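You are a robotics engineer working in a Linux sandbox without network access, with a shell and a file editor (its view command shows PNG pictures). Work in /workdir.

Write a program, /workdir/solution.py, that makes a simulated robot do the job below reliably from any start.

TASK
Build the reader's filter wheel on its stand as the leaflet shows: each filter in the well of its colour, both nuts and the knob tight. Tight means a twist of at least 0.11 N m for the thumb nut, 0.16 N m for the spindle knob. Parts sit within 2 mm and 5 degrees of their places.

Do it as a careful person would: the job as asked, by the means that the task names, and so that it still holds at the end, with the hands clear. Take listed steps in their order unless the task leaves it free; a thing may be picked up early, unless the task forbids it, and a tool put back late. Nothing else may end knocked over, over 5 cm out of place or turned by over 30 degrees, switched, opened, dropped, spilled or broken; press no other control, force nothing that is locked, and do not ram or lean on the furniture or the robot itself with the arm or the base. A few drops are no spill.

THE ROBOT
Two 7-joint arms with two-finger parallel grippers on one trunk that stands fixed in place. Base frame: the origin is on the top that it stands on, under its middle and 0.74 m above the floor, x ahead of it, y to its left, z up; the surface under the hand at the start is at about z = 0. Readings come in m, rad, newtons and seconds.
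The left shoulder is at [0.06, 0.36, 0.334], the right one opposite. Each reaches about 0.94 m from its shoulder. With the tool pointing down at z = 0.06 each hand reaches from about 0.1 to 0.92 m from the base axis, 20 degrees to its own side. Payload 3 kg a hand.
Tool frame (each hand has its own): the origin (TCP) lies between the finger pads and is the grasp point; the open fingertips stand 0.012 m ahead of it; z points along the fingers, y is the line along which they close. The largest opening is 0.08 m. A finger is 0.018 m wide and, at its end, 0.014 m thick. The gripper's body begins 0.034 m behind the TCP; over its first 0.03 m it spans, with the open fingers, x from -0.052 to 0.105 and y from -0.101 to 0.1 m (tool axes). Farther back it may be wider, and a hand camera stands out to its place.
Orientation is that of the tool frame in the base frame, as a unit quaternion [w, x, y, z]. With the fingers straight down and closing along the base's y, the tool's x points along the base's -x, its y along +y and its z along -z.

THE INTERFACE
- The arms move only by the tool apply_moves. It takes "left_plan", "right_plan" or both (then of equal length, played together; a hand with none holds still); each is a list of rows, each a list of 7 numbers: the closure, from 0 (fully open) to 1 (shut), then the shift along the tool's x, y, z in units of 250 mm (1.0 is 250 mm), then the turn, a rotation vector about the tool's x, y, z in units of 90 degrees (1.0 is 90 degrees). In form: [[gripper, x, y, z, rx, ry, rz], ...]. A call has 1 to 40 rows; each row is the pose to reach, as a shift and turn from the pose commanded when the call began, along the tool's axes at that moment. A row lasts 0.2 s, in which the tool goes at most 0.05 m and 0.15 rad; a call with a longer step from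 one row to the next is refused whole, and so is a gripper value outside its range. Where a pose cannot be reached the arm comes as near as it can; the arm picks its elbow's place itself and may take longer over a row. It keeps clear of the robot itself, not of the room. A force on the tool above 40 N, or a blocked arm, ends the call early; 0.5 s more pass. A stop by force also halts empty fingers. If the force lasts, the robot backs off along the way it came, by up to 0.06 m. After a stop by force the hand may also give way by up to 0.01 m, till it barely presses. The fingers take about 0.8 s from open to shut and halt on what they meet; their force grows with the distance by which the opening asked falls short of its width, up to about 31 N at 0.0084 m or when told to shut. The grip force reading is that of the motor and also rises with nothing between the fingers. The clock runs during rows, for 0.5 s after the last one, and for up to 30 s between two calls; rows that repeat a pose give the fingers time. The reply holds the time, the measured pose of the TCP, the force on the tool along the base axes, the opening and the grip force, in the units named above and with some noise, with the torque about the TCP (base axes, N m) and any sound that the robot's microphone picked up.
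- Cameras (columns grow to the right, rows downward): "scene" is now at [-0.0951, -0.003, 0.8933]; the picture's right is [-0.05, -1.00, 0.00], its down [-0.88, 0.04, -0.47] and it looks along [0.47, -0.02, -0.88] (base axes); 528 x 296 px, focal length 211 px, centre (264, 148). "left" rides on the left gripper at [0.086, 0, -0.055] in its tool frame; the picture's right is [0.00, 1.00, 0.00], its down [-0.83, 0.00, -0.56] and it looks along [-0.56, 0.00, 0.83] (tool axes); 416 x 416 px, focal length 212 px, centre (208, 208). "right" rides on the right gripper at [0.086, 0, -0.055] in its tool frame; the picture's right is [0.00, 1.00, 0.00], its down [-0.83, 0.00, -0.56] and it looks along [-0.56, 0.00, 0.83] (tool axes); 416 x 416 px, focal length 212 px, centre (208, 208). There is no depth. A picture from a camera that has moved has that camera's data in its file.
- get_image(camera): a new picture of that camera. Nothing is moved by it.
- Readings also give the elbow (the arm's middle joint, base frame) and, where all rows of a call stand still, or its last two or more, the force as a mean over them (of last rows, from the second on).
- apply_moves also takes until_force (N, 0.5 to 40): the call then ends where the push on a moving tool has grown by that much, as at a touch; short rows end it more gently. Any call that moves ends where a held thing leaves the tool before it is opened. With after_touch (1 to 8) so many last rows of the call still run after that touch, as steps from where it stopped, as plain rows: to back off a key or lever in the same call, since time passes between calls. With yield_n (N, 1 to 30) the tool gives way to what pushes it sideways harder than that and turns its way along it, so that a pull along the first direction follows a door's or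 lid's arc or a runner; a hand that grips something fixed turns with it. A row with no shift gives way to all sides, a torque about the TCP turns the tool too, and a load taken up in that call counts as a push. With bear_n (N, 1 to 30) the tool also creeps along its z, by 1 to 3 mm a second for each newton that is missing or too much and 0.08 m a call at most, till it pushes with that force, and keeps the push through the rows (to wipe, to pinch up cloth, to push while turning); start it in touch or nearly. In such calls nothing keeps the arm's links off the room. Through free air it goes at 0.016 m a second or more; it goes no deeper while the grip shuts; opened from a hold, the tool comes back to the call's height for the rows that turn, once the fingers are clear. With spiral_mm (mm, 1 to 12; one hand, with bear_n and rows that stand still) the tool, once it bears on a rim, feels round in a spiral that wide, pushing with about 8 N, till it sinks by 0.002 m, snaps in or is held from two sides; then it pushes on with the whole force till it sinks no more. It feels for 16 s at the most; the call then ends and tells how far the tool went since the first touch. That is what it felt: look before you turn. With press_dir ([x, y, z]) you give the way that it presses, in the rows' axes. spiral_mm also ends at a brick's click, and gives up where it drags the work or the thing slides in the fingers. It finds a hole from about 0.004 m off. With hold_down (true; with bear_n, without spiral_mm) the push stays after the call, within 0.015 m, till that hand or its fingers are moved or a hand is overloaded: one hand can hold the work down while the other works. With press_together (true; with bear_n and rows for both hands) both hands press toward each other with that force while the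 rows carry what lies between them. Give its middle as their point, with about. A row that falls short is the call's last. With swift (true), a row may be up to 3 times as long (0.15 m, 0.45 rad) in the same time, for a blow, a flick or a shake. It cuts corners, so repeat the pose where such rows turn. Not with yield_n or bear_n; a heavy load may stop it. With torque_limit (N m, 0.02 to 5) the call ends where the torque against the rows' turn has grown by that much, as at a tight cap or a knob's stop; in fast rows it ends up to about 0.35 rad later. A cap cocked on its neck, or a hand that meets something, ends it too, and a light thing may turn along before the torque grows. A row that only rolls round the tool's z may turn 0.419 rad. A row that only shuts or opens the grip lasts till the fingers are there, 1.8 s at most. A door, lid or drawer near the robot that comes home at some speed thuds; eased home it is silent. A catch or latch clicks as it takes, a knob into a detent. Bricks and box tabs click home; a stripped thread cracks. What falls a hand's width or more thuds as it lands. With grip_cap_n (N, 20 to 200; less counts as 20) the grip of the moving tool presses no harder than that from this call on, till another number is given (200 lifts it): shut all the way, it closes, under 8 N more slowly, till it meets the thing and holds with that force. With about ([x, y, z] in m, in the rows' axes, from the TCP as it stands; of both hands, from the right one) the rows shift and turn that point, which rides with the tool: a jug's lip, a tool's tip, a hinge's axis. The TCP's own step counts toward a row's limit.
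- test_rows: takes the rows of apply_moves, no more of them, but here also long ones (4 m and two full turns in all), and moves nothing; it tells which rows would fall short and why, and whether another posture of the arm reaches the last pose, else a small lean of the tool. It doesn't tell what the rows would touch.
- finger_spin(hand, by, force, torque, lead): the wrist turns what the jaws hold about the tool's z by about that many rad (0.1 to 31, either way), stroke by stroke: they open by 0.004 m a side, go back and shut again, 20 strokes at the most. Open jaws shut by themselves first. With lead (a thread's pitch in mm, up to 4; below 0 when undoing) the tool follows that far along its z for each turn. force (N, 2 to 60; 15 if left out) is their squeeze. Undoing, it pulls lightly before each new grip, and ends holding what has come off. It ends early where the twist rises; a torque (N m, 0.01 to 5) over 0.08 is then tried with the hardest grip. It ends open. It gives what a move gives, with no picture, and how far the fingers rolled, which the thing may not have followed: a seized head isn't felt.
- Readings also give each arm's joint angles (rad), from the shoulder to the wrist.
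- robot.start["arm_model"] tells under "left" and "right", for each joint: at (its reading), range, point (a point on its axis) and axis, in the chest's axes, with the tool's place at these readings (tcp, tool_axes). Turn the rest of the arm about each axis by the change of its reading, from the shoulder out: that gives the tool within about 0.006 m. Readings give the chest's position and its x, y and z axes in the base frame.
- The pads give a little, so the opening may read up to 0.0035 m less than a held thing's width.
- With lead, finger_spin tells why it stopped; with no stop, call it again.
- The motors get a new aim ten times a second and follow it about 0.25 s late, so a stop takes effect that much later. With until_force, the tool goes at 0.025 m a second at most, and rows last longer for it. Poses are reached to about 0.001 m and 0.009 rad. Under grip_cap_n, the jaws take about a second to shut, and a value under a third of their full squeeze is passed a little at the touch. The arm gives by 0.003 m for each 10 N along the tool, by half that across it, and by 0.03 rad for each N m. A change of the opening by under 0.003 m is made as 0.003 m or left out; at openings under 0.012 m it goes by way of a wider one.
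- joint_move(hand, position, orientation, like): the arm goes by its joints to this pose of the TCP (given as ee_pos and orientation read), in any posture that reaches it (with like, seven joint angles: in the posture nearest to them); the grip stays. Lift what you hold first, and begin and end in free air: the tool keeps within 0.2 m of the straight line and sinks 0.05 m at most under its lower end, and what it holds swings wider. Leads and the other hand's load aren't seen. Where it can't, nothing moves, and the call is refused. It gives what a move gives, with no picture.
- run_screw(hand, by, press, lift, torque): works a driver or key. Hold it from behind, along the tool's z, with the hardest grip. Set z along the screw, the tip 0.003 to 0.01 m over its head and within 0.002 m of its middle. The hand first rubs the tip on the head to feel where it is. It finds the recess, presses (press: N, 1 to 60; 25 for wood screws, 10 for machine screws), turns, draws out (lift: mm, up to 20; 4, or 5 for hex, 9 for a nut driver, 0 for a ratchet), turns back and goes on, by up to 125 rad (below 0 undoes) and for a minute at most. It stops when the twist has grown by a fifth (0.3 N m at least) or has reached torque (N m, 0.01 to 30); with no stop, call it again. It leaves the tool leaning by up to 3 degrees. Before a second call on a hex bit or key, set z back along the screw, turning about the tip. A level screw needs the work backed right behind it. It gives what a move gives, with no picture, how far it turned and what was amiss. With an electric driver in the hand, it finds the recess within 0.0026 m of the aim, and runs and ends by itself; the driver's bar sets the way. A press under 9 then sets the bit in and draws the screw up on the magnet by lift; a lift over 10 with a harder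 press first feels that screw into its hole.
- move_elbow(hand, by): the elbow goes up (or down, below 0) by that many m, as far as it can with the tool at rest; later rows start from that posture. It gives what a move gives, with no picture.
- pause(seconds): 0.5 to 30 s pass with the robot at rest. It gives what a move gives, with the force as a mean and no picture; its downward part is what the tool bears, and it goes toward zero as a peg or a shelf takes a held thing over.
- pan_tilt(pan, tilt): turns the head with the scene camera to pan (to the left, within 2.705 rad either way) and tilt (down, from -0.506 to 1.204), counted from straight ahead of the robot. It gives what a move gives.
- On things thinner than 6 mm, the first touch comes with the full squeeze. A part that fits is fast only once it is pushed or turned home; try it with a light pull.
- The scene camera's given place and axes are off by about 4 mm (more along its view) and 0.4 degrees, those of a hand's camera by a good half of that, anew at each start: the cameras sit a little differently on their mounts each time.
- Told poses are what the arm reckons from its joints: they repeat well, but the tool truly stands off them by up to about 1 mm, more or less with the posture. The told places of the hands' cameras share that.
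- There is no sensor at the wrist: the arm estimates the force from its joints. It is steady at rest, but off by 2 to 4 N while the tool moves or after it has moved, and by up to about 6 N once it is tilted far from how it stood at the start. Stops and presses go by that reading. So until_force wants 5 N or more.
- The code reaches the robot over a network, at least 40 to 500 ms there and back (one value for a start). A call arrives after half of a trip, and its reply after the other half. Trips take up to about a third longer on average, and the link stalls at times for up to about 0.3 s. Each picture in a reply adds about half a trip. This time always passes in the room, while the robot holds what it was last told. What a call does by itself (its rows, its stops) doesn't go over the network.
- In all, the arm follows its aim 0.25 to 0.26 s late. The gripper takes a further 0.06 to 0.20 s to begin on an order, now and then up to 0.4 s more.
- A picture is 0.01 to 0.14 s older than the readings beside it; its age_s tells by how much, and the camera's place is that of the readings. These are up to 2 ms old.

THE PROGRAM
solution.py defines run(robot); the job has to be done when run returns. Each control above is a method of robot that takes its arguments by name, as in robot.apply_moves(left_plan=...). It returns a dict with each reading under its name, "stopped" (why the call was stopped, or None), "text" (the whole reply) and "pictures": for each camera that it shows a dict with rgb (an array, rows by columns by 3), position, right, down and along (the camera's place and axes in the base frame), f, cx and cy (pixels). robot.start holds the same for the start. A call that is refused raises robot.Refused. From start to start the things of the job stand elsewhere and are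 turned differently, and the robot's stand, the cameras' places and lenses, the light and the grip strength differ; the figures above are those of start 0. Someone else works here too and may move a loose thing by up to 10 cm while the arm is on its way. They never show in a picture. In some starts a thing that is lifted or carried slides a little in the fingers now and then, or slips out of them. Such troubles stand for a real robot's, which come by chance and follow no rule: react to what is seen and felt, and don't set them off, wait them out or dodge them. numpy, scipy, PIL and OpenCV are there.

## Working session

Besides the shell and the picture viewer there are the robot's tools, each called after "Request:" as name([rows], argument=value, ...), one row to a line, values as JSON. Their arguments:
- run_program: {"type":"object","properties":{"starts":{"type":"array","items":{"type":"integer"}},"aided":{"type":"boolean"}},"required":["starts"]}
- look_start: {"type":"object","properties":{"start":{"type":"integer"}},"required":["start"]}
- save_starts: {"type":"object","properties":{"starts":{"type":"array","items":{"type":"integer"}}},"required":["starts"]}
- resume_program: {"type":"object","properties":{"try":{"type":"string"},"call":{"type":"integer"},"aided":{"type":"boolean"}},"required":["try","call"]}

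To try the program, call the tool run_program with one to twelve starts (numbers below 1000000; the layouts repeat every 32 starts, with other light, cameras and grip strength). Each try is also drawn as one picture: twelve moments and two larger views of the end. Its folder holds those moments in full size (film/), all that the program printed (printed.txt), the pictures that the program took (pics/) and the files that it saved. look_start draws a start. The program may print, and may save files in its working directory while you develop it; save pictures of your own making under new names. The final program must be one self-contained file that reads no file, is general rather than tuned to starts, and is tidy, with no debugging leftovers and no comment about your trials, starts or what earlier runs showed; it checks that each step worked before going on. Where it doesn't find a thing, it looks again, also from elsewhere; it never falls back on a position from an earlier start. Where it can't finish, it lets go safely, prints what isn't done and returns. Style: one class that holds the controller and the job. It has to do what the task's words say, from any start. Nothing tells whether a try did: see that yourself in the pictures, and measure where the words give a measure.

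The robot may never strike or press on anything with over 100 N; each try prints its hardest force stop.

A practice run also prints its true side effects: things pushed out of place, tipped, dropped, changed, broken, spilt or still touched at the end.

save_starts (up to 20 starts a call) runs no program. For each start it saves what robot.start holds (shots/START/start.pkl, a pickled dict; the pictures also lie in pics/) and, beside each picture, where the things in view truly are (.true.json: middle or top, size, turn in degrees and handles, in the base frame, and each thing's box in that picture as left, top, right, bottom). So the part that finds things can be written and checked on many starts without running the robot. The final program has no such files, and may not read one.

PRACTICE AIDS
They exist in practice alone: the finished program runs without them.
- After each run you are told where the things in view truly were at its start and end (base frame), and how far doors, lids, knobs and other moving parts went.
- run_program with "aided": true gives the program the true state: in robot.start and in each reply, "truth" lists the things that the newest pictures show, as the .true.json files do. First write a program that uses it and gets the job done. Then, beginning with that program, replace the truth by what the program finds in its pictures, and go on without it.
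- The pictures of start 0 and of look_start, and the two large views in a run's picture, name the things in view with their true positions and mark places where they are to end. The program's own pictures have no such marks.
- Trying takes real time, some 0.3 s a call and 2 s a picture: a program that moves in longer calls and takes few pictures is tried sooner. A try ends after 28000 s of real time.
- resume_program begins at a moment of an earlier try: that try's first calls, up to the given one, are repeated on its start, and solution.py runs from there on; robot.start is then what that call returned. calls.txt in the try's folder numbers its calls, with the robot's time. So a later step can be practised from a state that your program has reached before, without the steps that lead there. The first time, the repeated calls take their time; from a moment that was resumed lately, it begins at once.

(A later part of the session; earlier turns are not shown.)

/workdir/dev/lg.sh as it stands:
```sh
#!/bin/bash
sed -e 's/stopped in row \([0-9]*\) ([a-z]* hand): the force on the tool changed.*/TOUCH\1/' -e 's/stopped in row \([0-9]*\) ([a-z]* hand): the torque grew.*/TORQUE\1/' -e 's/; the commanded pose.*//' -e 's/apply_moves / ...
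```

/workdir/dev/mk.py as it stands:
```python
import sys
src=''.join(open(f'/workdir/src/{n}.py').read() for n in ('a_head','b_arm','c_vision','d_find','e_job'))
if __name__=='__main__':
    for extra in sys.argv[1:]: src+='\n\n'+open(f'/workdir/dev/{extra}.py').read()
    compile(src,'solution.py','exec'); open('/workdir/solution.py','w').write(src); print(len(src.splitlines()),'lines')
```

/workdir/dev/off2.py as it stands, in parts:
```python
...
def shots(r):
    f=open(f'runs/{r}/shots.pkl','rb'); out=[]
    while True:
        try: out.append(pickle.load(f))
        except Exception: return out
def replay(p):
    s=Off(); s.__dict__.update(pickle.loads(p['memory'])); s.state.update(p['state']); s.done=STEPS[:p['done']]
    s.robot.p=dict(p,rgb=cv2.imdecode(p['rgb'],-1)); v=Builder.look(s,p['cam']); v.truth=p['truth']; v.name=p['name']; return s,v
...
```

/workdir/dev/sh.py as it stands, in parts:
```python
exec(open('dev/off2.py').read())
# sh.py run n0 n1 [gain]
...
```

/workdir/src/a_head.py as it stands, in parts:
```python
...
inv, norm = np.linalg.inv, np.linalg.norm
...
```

View /workdir/v/sh.png

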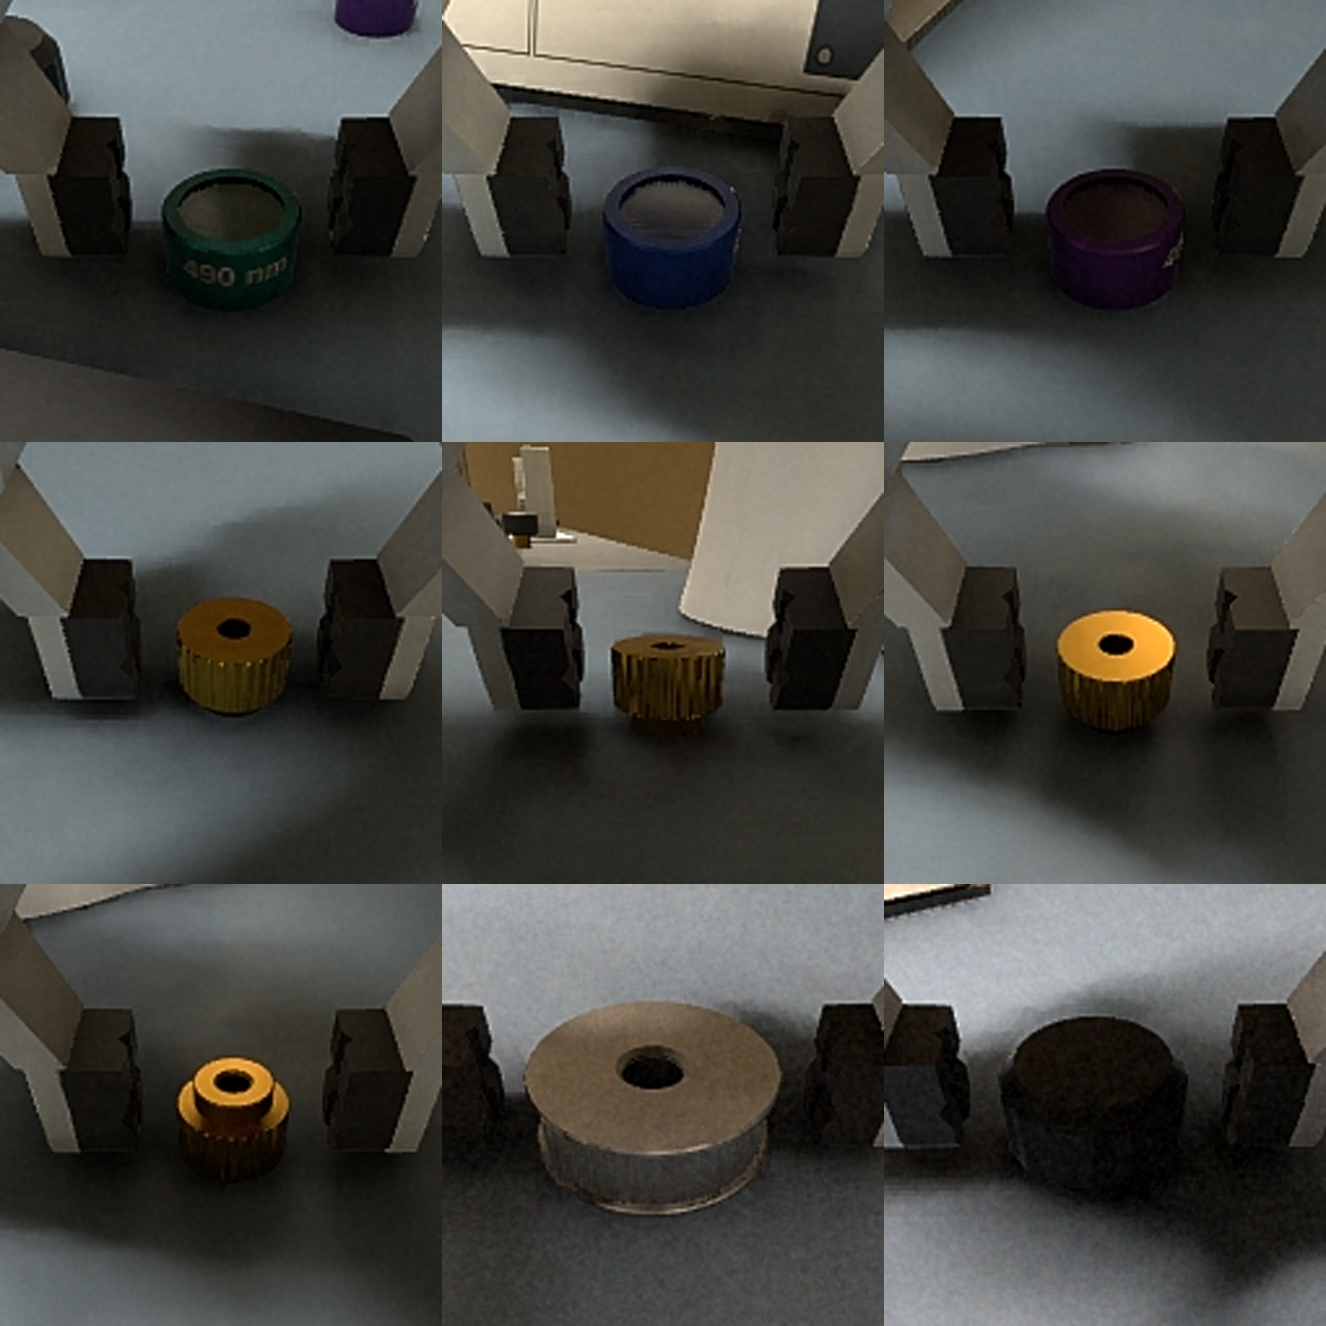

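```bash
cd /workdir && grep -c "slid in\|slipped\|not go in" runs/01[679]_*/printed.txt; for r in 016_start0 016_start3 016_start7 016_start13 017_start4 017_start14 017_start5 017_start6 019_start1 019_start2 019_start37; do dev/lg.sh $r 170 | grep -B2 "slipped" | sed "s/^/$r /"; done; dev/lg.sh 019_start1 170 | grep -B3 -A4 "not where"
```

```text
runs/016_start0/printed.txt:12
runs/016_start13/printed.txt:5
runs/016_start3/printed.txt:8
runs/016_start7/printed.txt:10
runs/017_start14/printed.txt:0
runs/017_start4/printed.txt:3
runs/017_start5/printed.txt:0
runs/017_start6/printed.txt:0
runs/019_start1/printed.txt:0
runs/019_start2/printed.txt:1
runs/019_start37/printed.txt:0
runs/019_start38/printed.txt:0
017_start4 [297 437] sight plate white 0.00/0 [382.37 344.47] yaw -88.0 score 0.37 tcp [382.4 343.5 17.3]
017_start4 [299 441] {} [383. 344.1 80.9] F [0.0, 1.1, -1.0] T -0.19 w 0.0003 | stopped in row 2 (left hand): the held thing left the tool
017_start4 retaining plate: it slipped out of the fingers; trying again.
019_start2 [321 497] sight nut white 0.00/0 [ 178.63 -209.34] yaw -0.3 score 0.91 tcp [ 179.2 -209.7 16.4]
019_start2 [323 500] {} [ 178.9 -208.7 126.3] F [0.9, -0.7, -0.7] T 0.11 w 0.0 | stopped in row 4 (left hand): the held thing left the tool
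019_start2 thumb nut 2: it slipped out of the fingers; trying again.
[313 548] reach right [ 476.94 -291.59 16.5 ] yaw -0.26 lean 0.00 [ 0.13 0.04 0.04 2.66 -0.01 0.45 0.43]
[314 548] sight nut white 0.00/0 [ 478.08 -291.62] yaw 0.0 score 0.87 tcp [ 476.5 -291.1 129.2]
[316 551] sight knob white 0.00/0 [ 481.86 -285.92] yaw 0.0 score 0.13 tcp [ 477.7 -291.5 42.9]
thumb nut 2: it is not where it was; trying again.
[317 553] == thumb nut 2
[319 556] reach right [ 414.51 -326.99 16.5 ] yaw 1.57 lean 0.00 [ 0.15 -0.13 -0.06 2.87 -0.02 0.4 -1.47]
[320 556] sight pulley white 0.00/0 [ 407.77 -332.91] yaw -0.0 score 0.17 tcp [ 414. -326.9 129.7]
thumb nut 2: it is not where it was; trying again.
[320 556] == thumb nut 2
[322 561] reach right [ 396.2 -336.42 16.5 ] yaw 2.62 lean 0.00 [ 0.77 -0.24 -0.81 2.91 -0.43 0.43 -2.26]
[323 561] sight nut white 0.00/0 [ 395.99 -337.17] yaw -0.0 score 0.80 tcp [ 396. -336.1 130.1]
[325 564] sight nut white 0.00/0 [ 396.6 -336.3] yaw -0.0 score 0.62 tcp [ 396.4 -337.6 41.7]
```

```bash
cd /workdir && dev/lg.sh 017_start4 190 | sed -n '/== retaining/,/== thumb nut 1/p'; dev/lg.sh 017_start4 190 | grep -B4 "not go in\|slid in" | head -30; for r in 016_start13 016_start3 016_start7; do dev/lg.sh $r 170 | grep "slid in\|not go in" | sort | uniq -c; done
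```

```text
[289 426] == retaining plate
[292 431] reach left [382.57 344.56 17.5 ] yaw -0.49 lean 0.00 [-0.92 -0.43 1.18 2.92 0.82 0.55 -1. ]
[293 431] sight plate white 0.00/0 [382.46 344.53] yaw -88.0 score 0.67 tcp [382.6 344.8 130.4]
[295 435] sight plate white 0.00/0 [382.44 344.27] yaw -87.9 score 0.51 tcp [382.2 344.8 42.6]
[296 437] {uf} [382.4 343.5 17.3] F [1.2, 0.3, 1.7] T 0.0 w 0.0621 | 
[297 437] sight plate white 0.00/0 [382.37 344.47] yaw -88.0 score 0.37 tcp [382.4 343.5 17.3]
[299 441] {} [383. 344.1 80.9] F [0.0, 1.1, -1.0] T -0.19 w 0.0003 | stopped in row 2 (left hand): the held thing left the tool
retaining plate: it slipped out of the fingers; trying again.
[300 442] == retaining plate
[304 450] reach left [382.8 343.85 17.5 ] yaw -0.75 lean 0.00 [-0.92 -0.42 1.18 2.92 0.83 0.55 -1.26]
[305 450] sight plate white 0.00/0 [382.7 343.82] yaw -87.7 score 0.65 tcp [382.9 343.8 129.7]
[307 454] sight plate white 0.00/0 [382.43 343.55] yaw -87.7 score 0.54 tcp [382.3 344.6 43.8]
[308 456] {uf} [382.3 342.6 16.6] F [1.1, -0.5, 0.4] T -0.07 w 0.0621 | 
[309 456] sight plate white 0.00/0 [382.4 343.49] yaw -87.7 score 0.45 tcp [382.3 342.6 16.6]
[315 465] grasp [ 0.49 0. 16.6 ] w 46.1 [0.94 0.86 0. ] [ 0. -0. -0.03] 0.7 [ 0.95 0.75 -0.1 ] [-0.15 -0. -0.12] 0.7
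[315 465] assembly [0.26 0.14 0.76]
[316 467] insert [329.15 -56.07 61.5 ] now [ 0.64 0.5 -21.3 -4.13 -2.26 -3.14]
[317 469] {uf} [328.8 -56.1 61.7] F [1.4, 1.5, 2.4] T -0.05 w 0.0461 | 
[320 472] assembly [ 0.32 -0.08 0.61]
[320 472] seat [0. 0. 1.] 0.6
[320 472] == thumb nut 1
[46 92] {uf} [175.4 114.4 29.4] F [0.4, -0.3, 1.4] T 0.21 w 0.0499 | 
[47 92] sight wheel white 0.00/0 [175.19 114.18] yaw -124.1 score 0.67 tcp [175.4 114.4 29.4]
[51 102] posture off [-0.63 0. 0.63 -0. -0. 0.01 0. ]
[54 103] grasp [ 0.27 0. 29.4 ] w 35.1 [0.44 0.24 0. ] [-0. 0. -0.37] 0.25 [0.1 0. 0.18] [-0.29 0.04 -0.45] 0.24
wheel: it has slid in the fingers; trying again.
--
[213 329] {'bear_n': 8, 'spiral_mm': 3} [ 350.6 -104. 52.7] F [-1.2, 1.2, 1.2] T 0.03 w 0.0232 | stopped in row 3 (right hand): it sank and bears again, or is held from two sides
[214 330] {uf} [ 350.6 -103.9 52.5] F [-3.2, -1.3, 9.9] T 0.02 w 0.0232 | 
[215 336] {'bear_n': 8} [ 350.9 -103.6 52.5] F [-1.1, -1.1, 7.5] T 0.0 w 0.0232 | 
[216 337] {uf} [ 350.9 -103.6 52.5] F [-3.0, -0.2, 12.9] T -0.02 w 0.0232 | 
yellow filter: it does not go in; trying again.
      4 retaining plate: it does not go in; trying again.
      1 yellow filter: it has slid in the fingers; trying again.
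      2 green filter: it has slid in the fingers; trying again.
      4 retaining plate: it does not go in; trying again.
      2 retaining plate: it has slid in the fingers; trying again.
      9 retaining plate: it does not go in; trying again.
      1 retaining plate: it has slid in the fingers; trying again.
```

View /workdir/runs/019_start38/film.png

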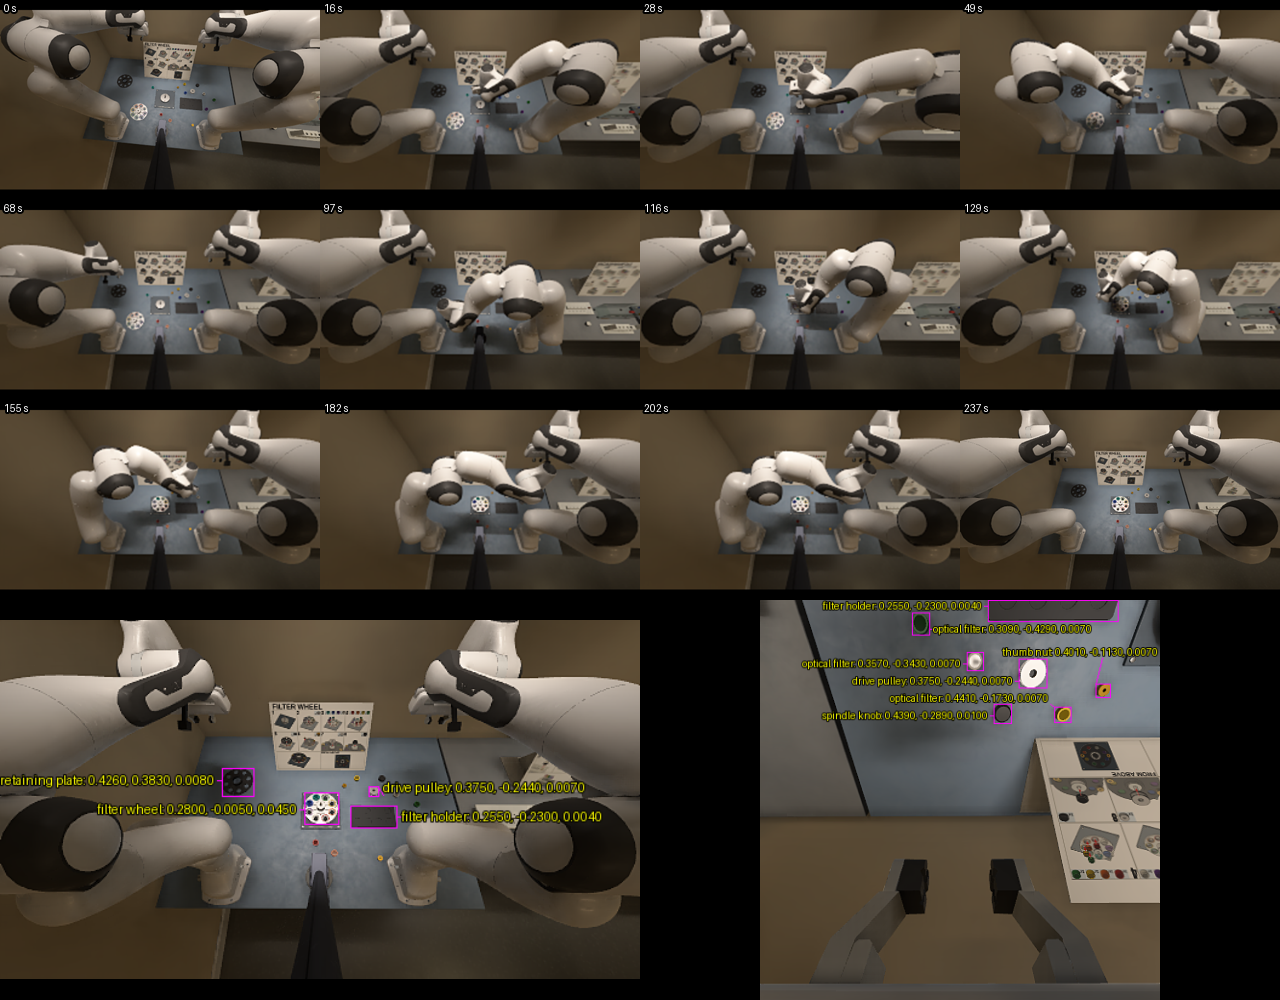

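```bash
cd /workdir && dev/lg.sh 017_start4 200 | sed -n '/== yellow/,/== green/p' | head -40; for r in 016_start13 016_start3; do dev/lg.sh $r 200 | grep -B3 "filter: it has slid"; done; python3 - <<'EOF'
exec(open('dev/off2.py').read())
for r,tag in (('017_start4','yellow'),('016_start13','yellow'),('016_start3','green')):
  for p in shots(r):
    if p['tag'].startswith(tag) and p['name']=='mount':
        s,v=replay(p); e=v.tool@s.held.grasp
        t=min([t for t in p['truth'] if 'filter' in t['name']],key=lambda t:norm(np.array(t['centre'])*1000-e[:3,3]))
        print(r,p['n'],e[:3,3]+(0,0,7),t['centre'],t['tilt'])
EOF
```

```text
[192 285] == yellow filter
[195 290] reach right [ 579.4 -406.88 19.5 ] yaw 0.52 lean 0.00 [-0.07 0.26 -0.02 2.33 0.01 0.56 -0.62]
[196 290] sight filter yellow 0.32/48 [ 579. -405.75] yaw -0.0 score 0.91 tcp [ 579.9 -406.8 130.1]
[198 293] sight filter yellow 0.36/48 [ 578.75 -406.19] yaw 0.0 score 0.89 tcp [ 578.5 -405.9 41.9]
[199 295] {uf} [ 578.6 -406.1 19.5] F [-0.7, 0.3, 1.0] T 0.1 w 0.0386 | 
[200 295] sight filter yellow 0.38/49 [ 578.66 -406.28] yaw 0.0 score 0.82 tcp [ 578.6 -406.1 19.5]
[206 302] grasp [ 0.09 0. 19.5 ] w 23.2 [ 1.12 0.33 -0.01] [ 0. 0. -0.] 0.55 [ 1.6 0.13 -1.09] [ 0.83 -1.88 0.02] 0.55
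[206 302] assembly [-0.09 0.14 -0.37]
[207 304] insert [ 350.51 -102.55 50.5 ] now [ -0.51 0.14 -12.69 2.25 -3.82 1.13]
[208 306] {uf} [ 351.1 -102.3 57.5] F [0.1, -0.4, 0.2] T -0.03 w 0.0232 | TOUCH6
[209 316] {'bear_n': 8, 'spiral_mm': 3} [ 348.6 -103.7 52.6] F [1.3, 0.3, 1.0] T 0.01 w 0.0232 | stopped in row 3 (right hand): it sank and bears again, or is held from two sides
[210 317] {uf} [ 348.6 -103.6 52.6] F [-0.2, -0.8, 6.1] T 0.04 w 0.0232 | 
[211 322] {'bear_n': 8} [ 349. -103.4 52.6] F [-2.5, -2.2, 9.3] T 0.0 w 0.0232 | 
[212 323] {uf} [ 349. -103.4 52.5] F [-1.4, -3.6, 14.4] T -0.01 w 0.0232 | 
[213 329] {'bear_n': 8, 'spiral_mm': 3} [ 350.6 -104. 52.7] F [-1.2, 1.2, 1.2] T 0.03 w 0.0232 | stopped in row 3 (right hand): it sank and bears again, or is held from two sides
[214 330] {uf} [ 350.6 -103.9 52.5] F [-3.2, -1.3, 9.9] T 0.02 w 0.0232 | 
[215 336] {'bear_n': 8} [ 350.9 -103.6 52.5] F [-1.1, -1.1, 7.5] T 0.0 w 0.0232 | 
[216 337] {uf} [ 350.9 -103.6 52.5] F [-3.0, -0.2, 12.9] T -0.02 w 0.0232 | 
yellow filter: it does not go in; trying again.
[221 344] {uf} [ 451.8 -180.1 21.7] F [-1.5, -1.1, 5.4] T 0.22 w 0.0232 | 
[223 348] == yellow filter
[225 349] reach right [ 450.55 -179.74 19.5 ] yaw 0.00 lean 0.00 [0.4 0.05 0.03 2.63 0. 0.46 0.42]
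[226 349] sight filter yellow 0.32/48 [ 452.54 -179.98] yaw -29.9 score 0.86 tcp [ 450.2 -179.8 130. ]
[228 351] sight filter yellow 0.34/48 [ 451.85 -180.08] yaw -29.9 score 0.82 tcp [ 452.6 -180.2 42.3]
[229 353] {uf} [ 452.2 -180.3 18.3] F [-0.2, -0.9, 1.9] T 0.11 w 0.0391 | 
[230 353] sight filter yellow 0.34/48 [ 452.68 -179.93] yaw -29.9 score 0.71 tcp [ 452.2 -180.3 18.3]
yellow filter: the hand does not get it to its seat; trying again.
[236 363] {uf} [ 449.4 -179.9 19.2] F [-1.6, 0.6, 2.7] T 0.25 w 0.0235 | TOUCH9
[238 366] == yellow filter
[240 367] reach right [ 449.89 -180.04 19.5 ] yaw 0.00 lean 0.00 [0.41 0.05 0.02 2.63 0. 0.46 0.42]
[241 367] sight filter yellow 0.31/48 [ 449.57 -179.84] yaw -29.9 score 0.87 tcp [ 450.2 -180.1 129.9]
[243 369] sight filter yellow 0.34/49 [ 449.41 -179.73] yaw -29.9 score 0.80 tcp [ 449.7 -180.3 42.6]
[244 372] {uf} [ 449.8 -179.4 19.1] F [-0.1, 0.2, 1.5] T 0.11 w 0.0386 | 
[245 372] sight filter yellow 0.34/50 [ 449.1 -179.91] yaw -29.9 score 0.74 tcp [ 449.8 -179.4 19.1]
[251 378] grasp [ 0.77 0. 19.1 ] w 23.5 [-0.47 0.17 0. ] [-0. -0. 0.] 0.62 [-0.27 0.32 -0.14] [-1.65 0.32 0.03] 0.62
[251 378] assembly [-0.38 0.25 -0.46]
[252 379] insert [ 349.92 -103.58 50.11] now [ -0.59 0.27 -12.09 -0.44 -1.99 -0.04]
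[253 381] {uf} [ 350.2 -103.1 50.3] F [-0.4, -0.4, 4.7] T 0.08 w 0.0235 | 
[256 384] assembly [-0.1 0.15 -0.1 ]
[256 384] seat [0. 0. 0.] 0.81
[173 272] {uf} [495. -26.2 19.9] F [1.3, 0.0, 0.6] T 0.03 w 0.0389 | 
[174 272] sight filter yellow 0.35/54 [495.45 -26.53] yaw -0.0 score 0.78 tcp [495. -26.2 19.9]
[180 281] grasp [-0.44 0. 19.9 ] w 23.5 [-2.15 -0.89 -0. ] [-0. 0. 0.] 0.7 [-1.95 -0.79 0.21] [-0.26 1.66 -0.01] 0.69
yellow filter: it has slid in the fingers; trying again.
[195 285] {uf} [146.5 17.5 19.6] F [0.2, 1.7, 0.8] T 0.06 w 0.0385 | 
[196 285] sight filter green 0.27/130 [146.42 17.6 ] yaw 0.0 score 0.70 tcp [146.5 17.5 19.6]
[202 292] grasp [-0.02 0. 19.6 ] w 23.5 [-0.82 1.37 0. ] [0. 0. 0.] 0.65 [-1.75 1.22 0.84] [ 0.33 0.72 -0.01] 0.65
green filter: it has slid in the fingers; trying again.
--
[215 310] {uf} [421.6 -89.4 19.3] F [0.3, 0.3, -0.1] T -0.06 w 0.0394 | 
[216 310] sight filter green 0.26/127 [421.51 -89.26] yaw 120.2 score 0.60 tcp [421.6 -89.4 19.3]
[222 318] grasp [ 0.15 0. 19.3 ] w 23.0 [0.83 1.26 0. ] [-0. -0. -0.] 0.6 [ 0.69 1.29 -0.44] [-0.12 -1.46 0. ] 0.5
green filter: it has slid in the fingers; trying again.
017_start4 206 [ 349.62 -103.25   52.6 ] [0.35, -0.102, 0.05] 0
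017_start4 251 [ 348.95 -103.19   53.1 ] [0.349, -0.103, 0.053] 0
016_start13 180 [ 348.08 -103.17   52.8 ] [0.349, -0.103, 0.053] 0
016_start13 200 [ 348.51 -102.96   52.9 ] [0.35, -0.102, 0.053] 0
016_start3 202 [378.23  24.21  52.8 ] [0.379, 0.025, 0.053] 1
016_start3 222 [378.78  24.9   52.9 ] [0.379, 0.027, 0.052] 0
016_start3 242 [378.99  24.71  53.  ] [0.379, 0.026, 0.053] 0
```

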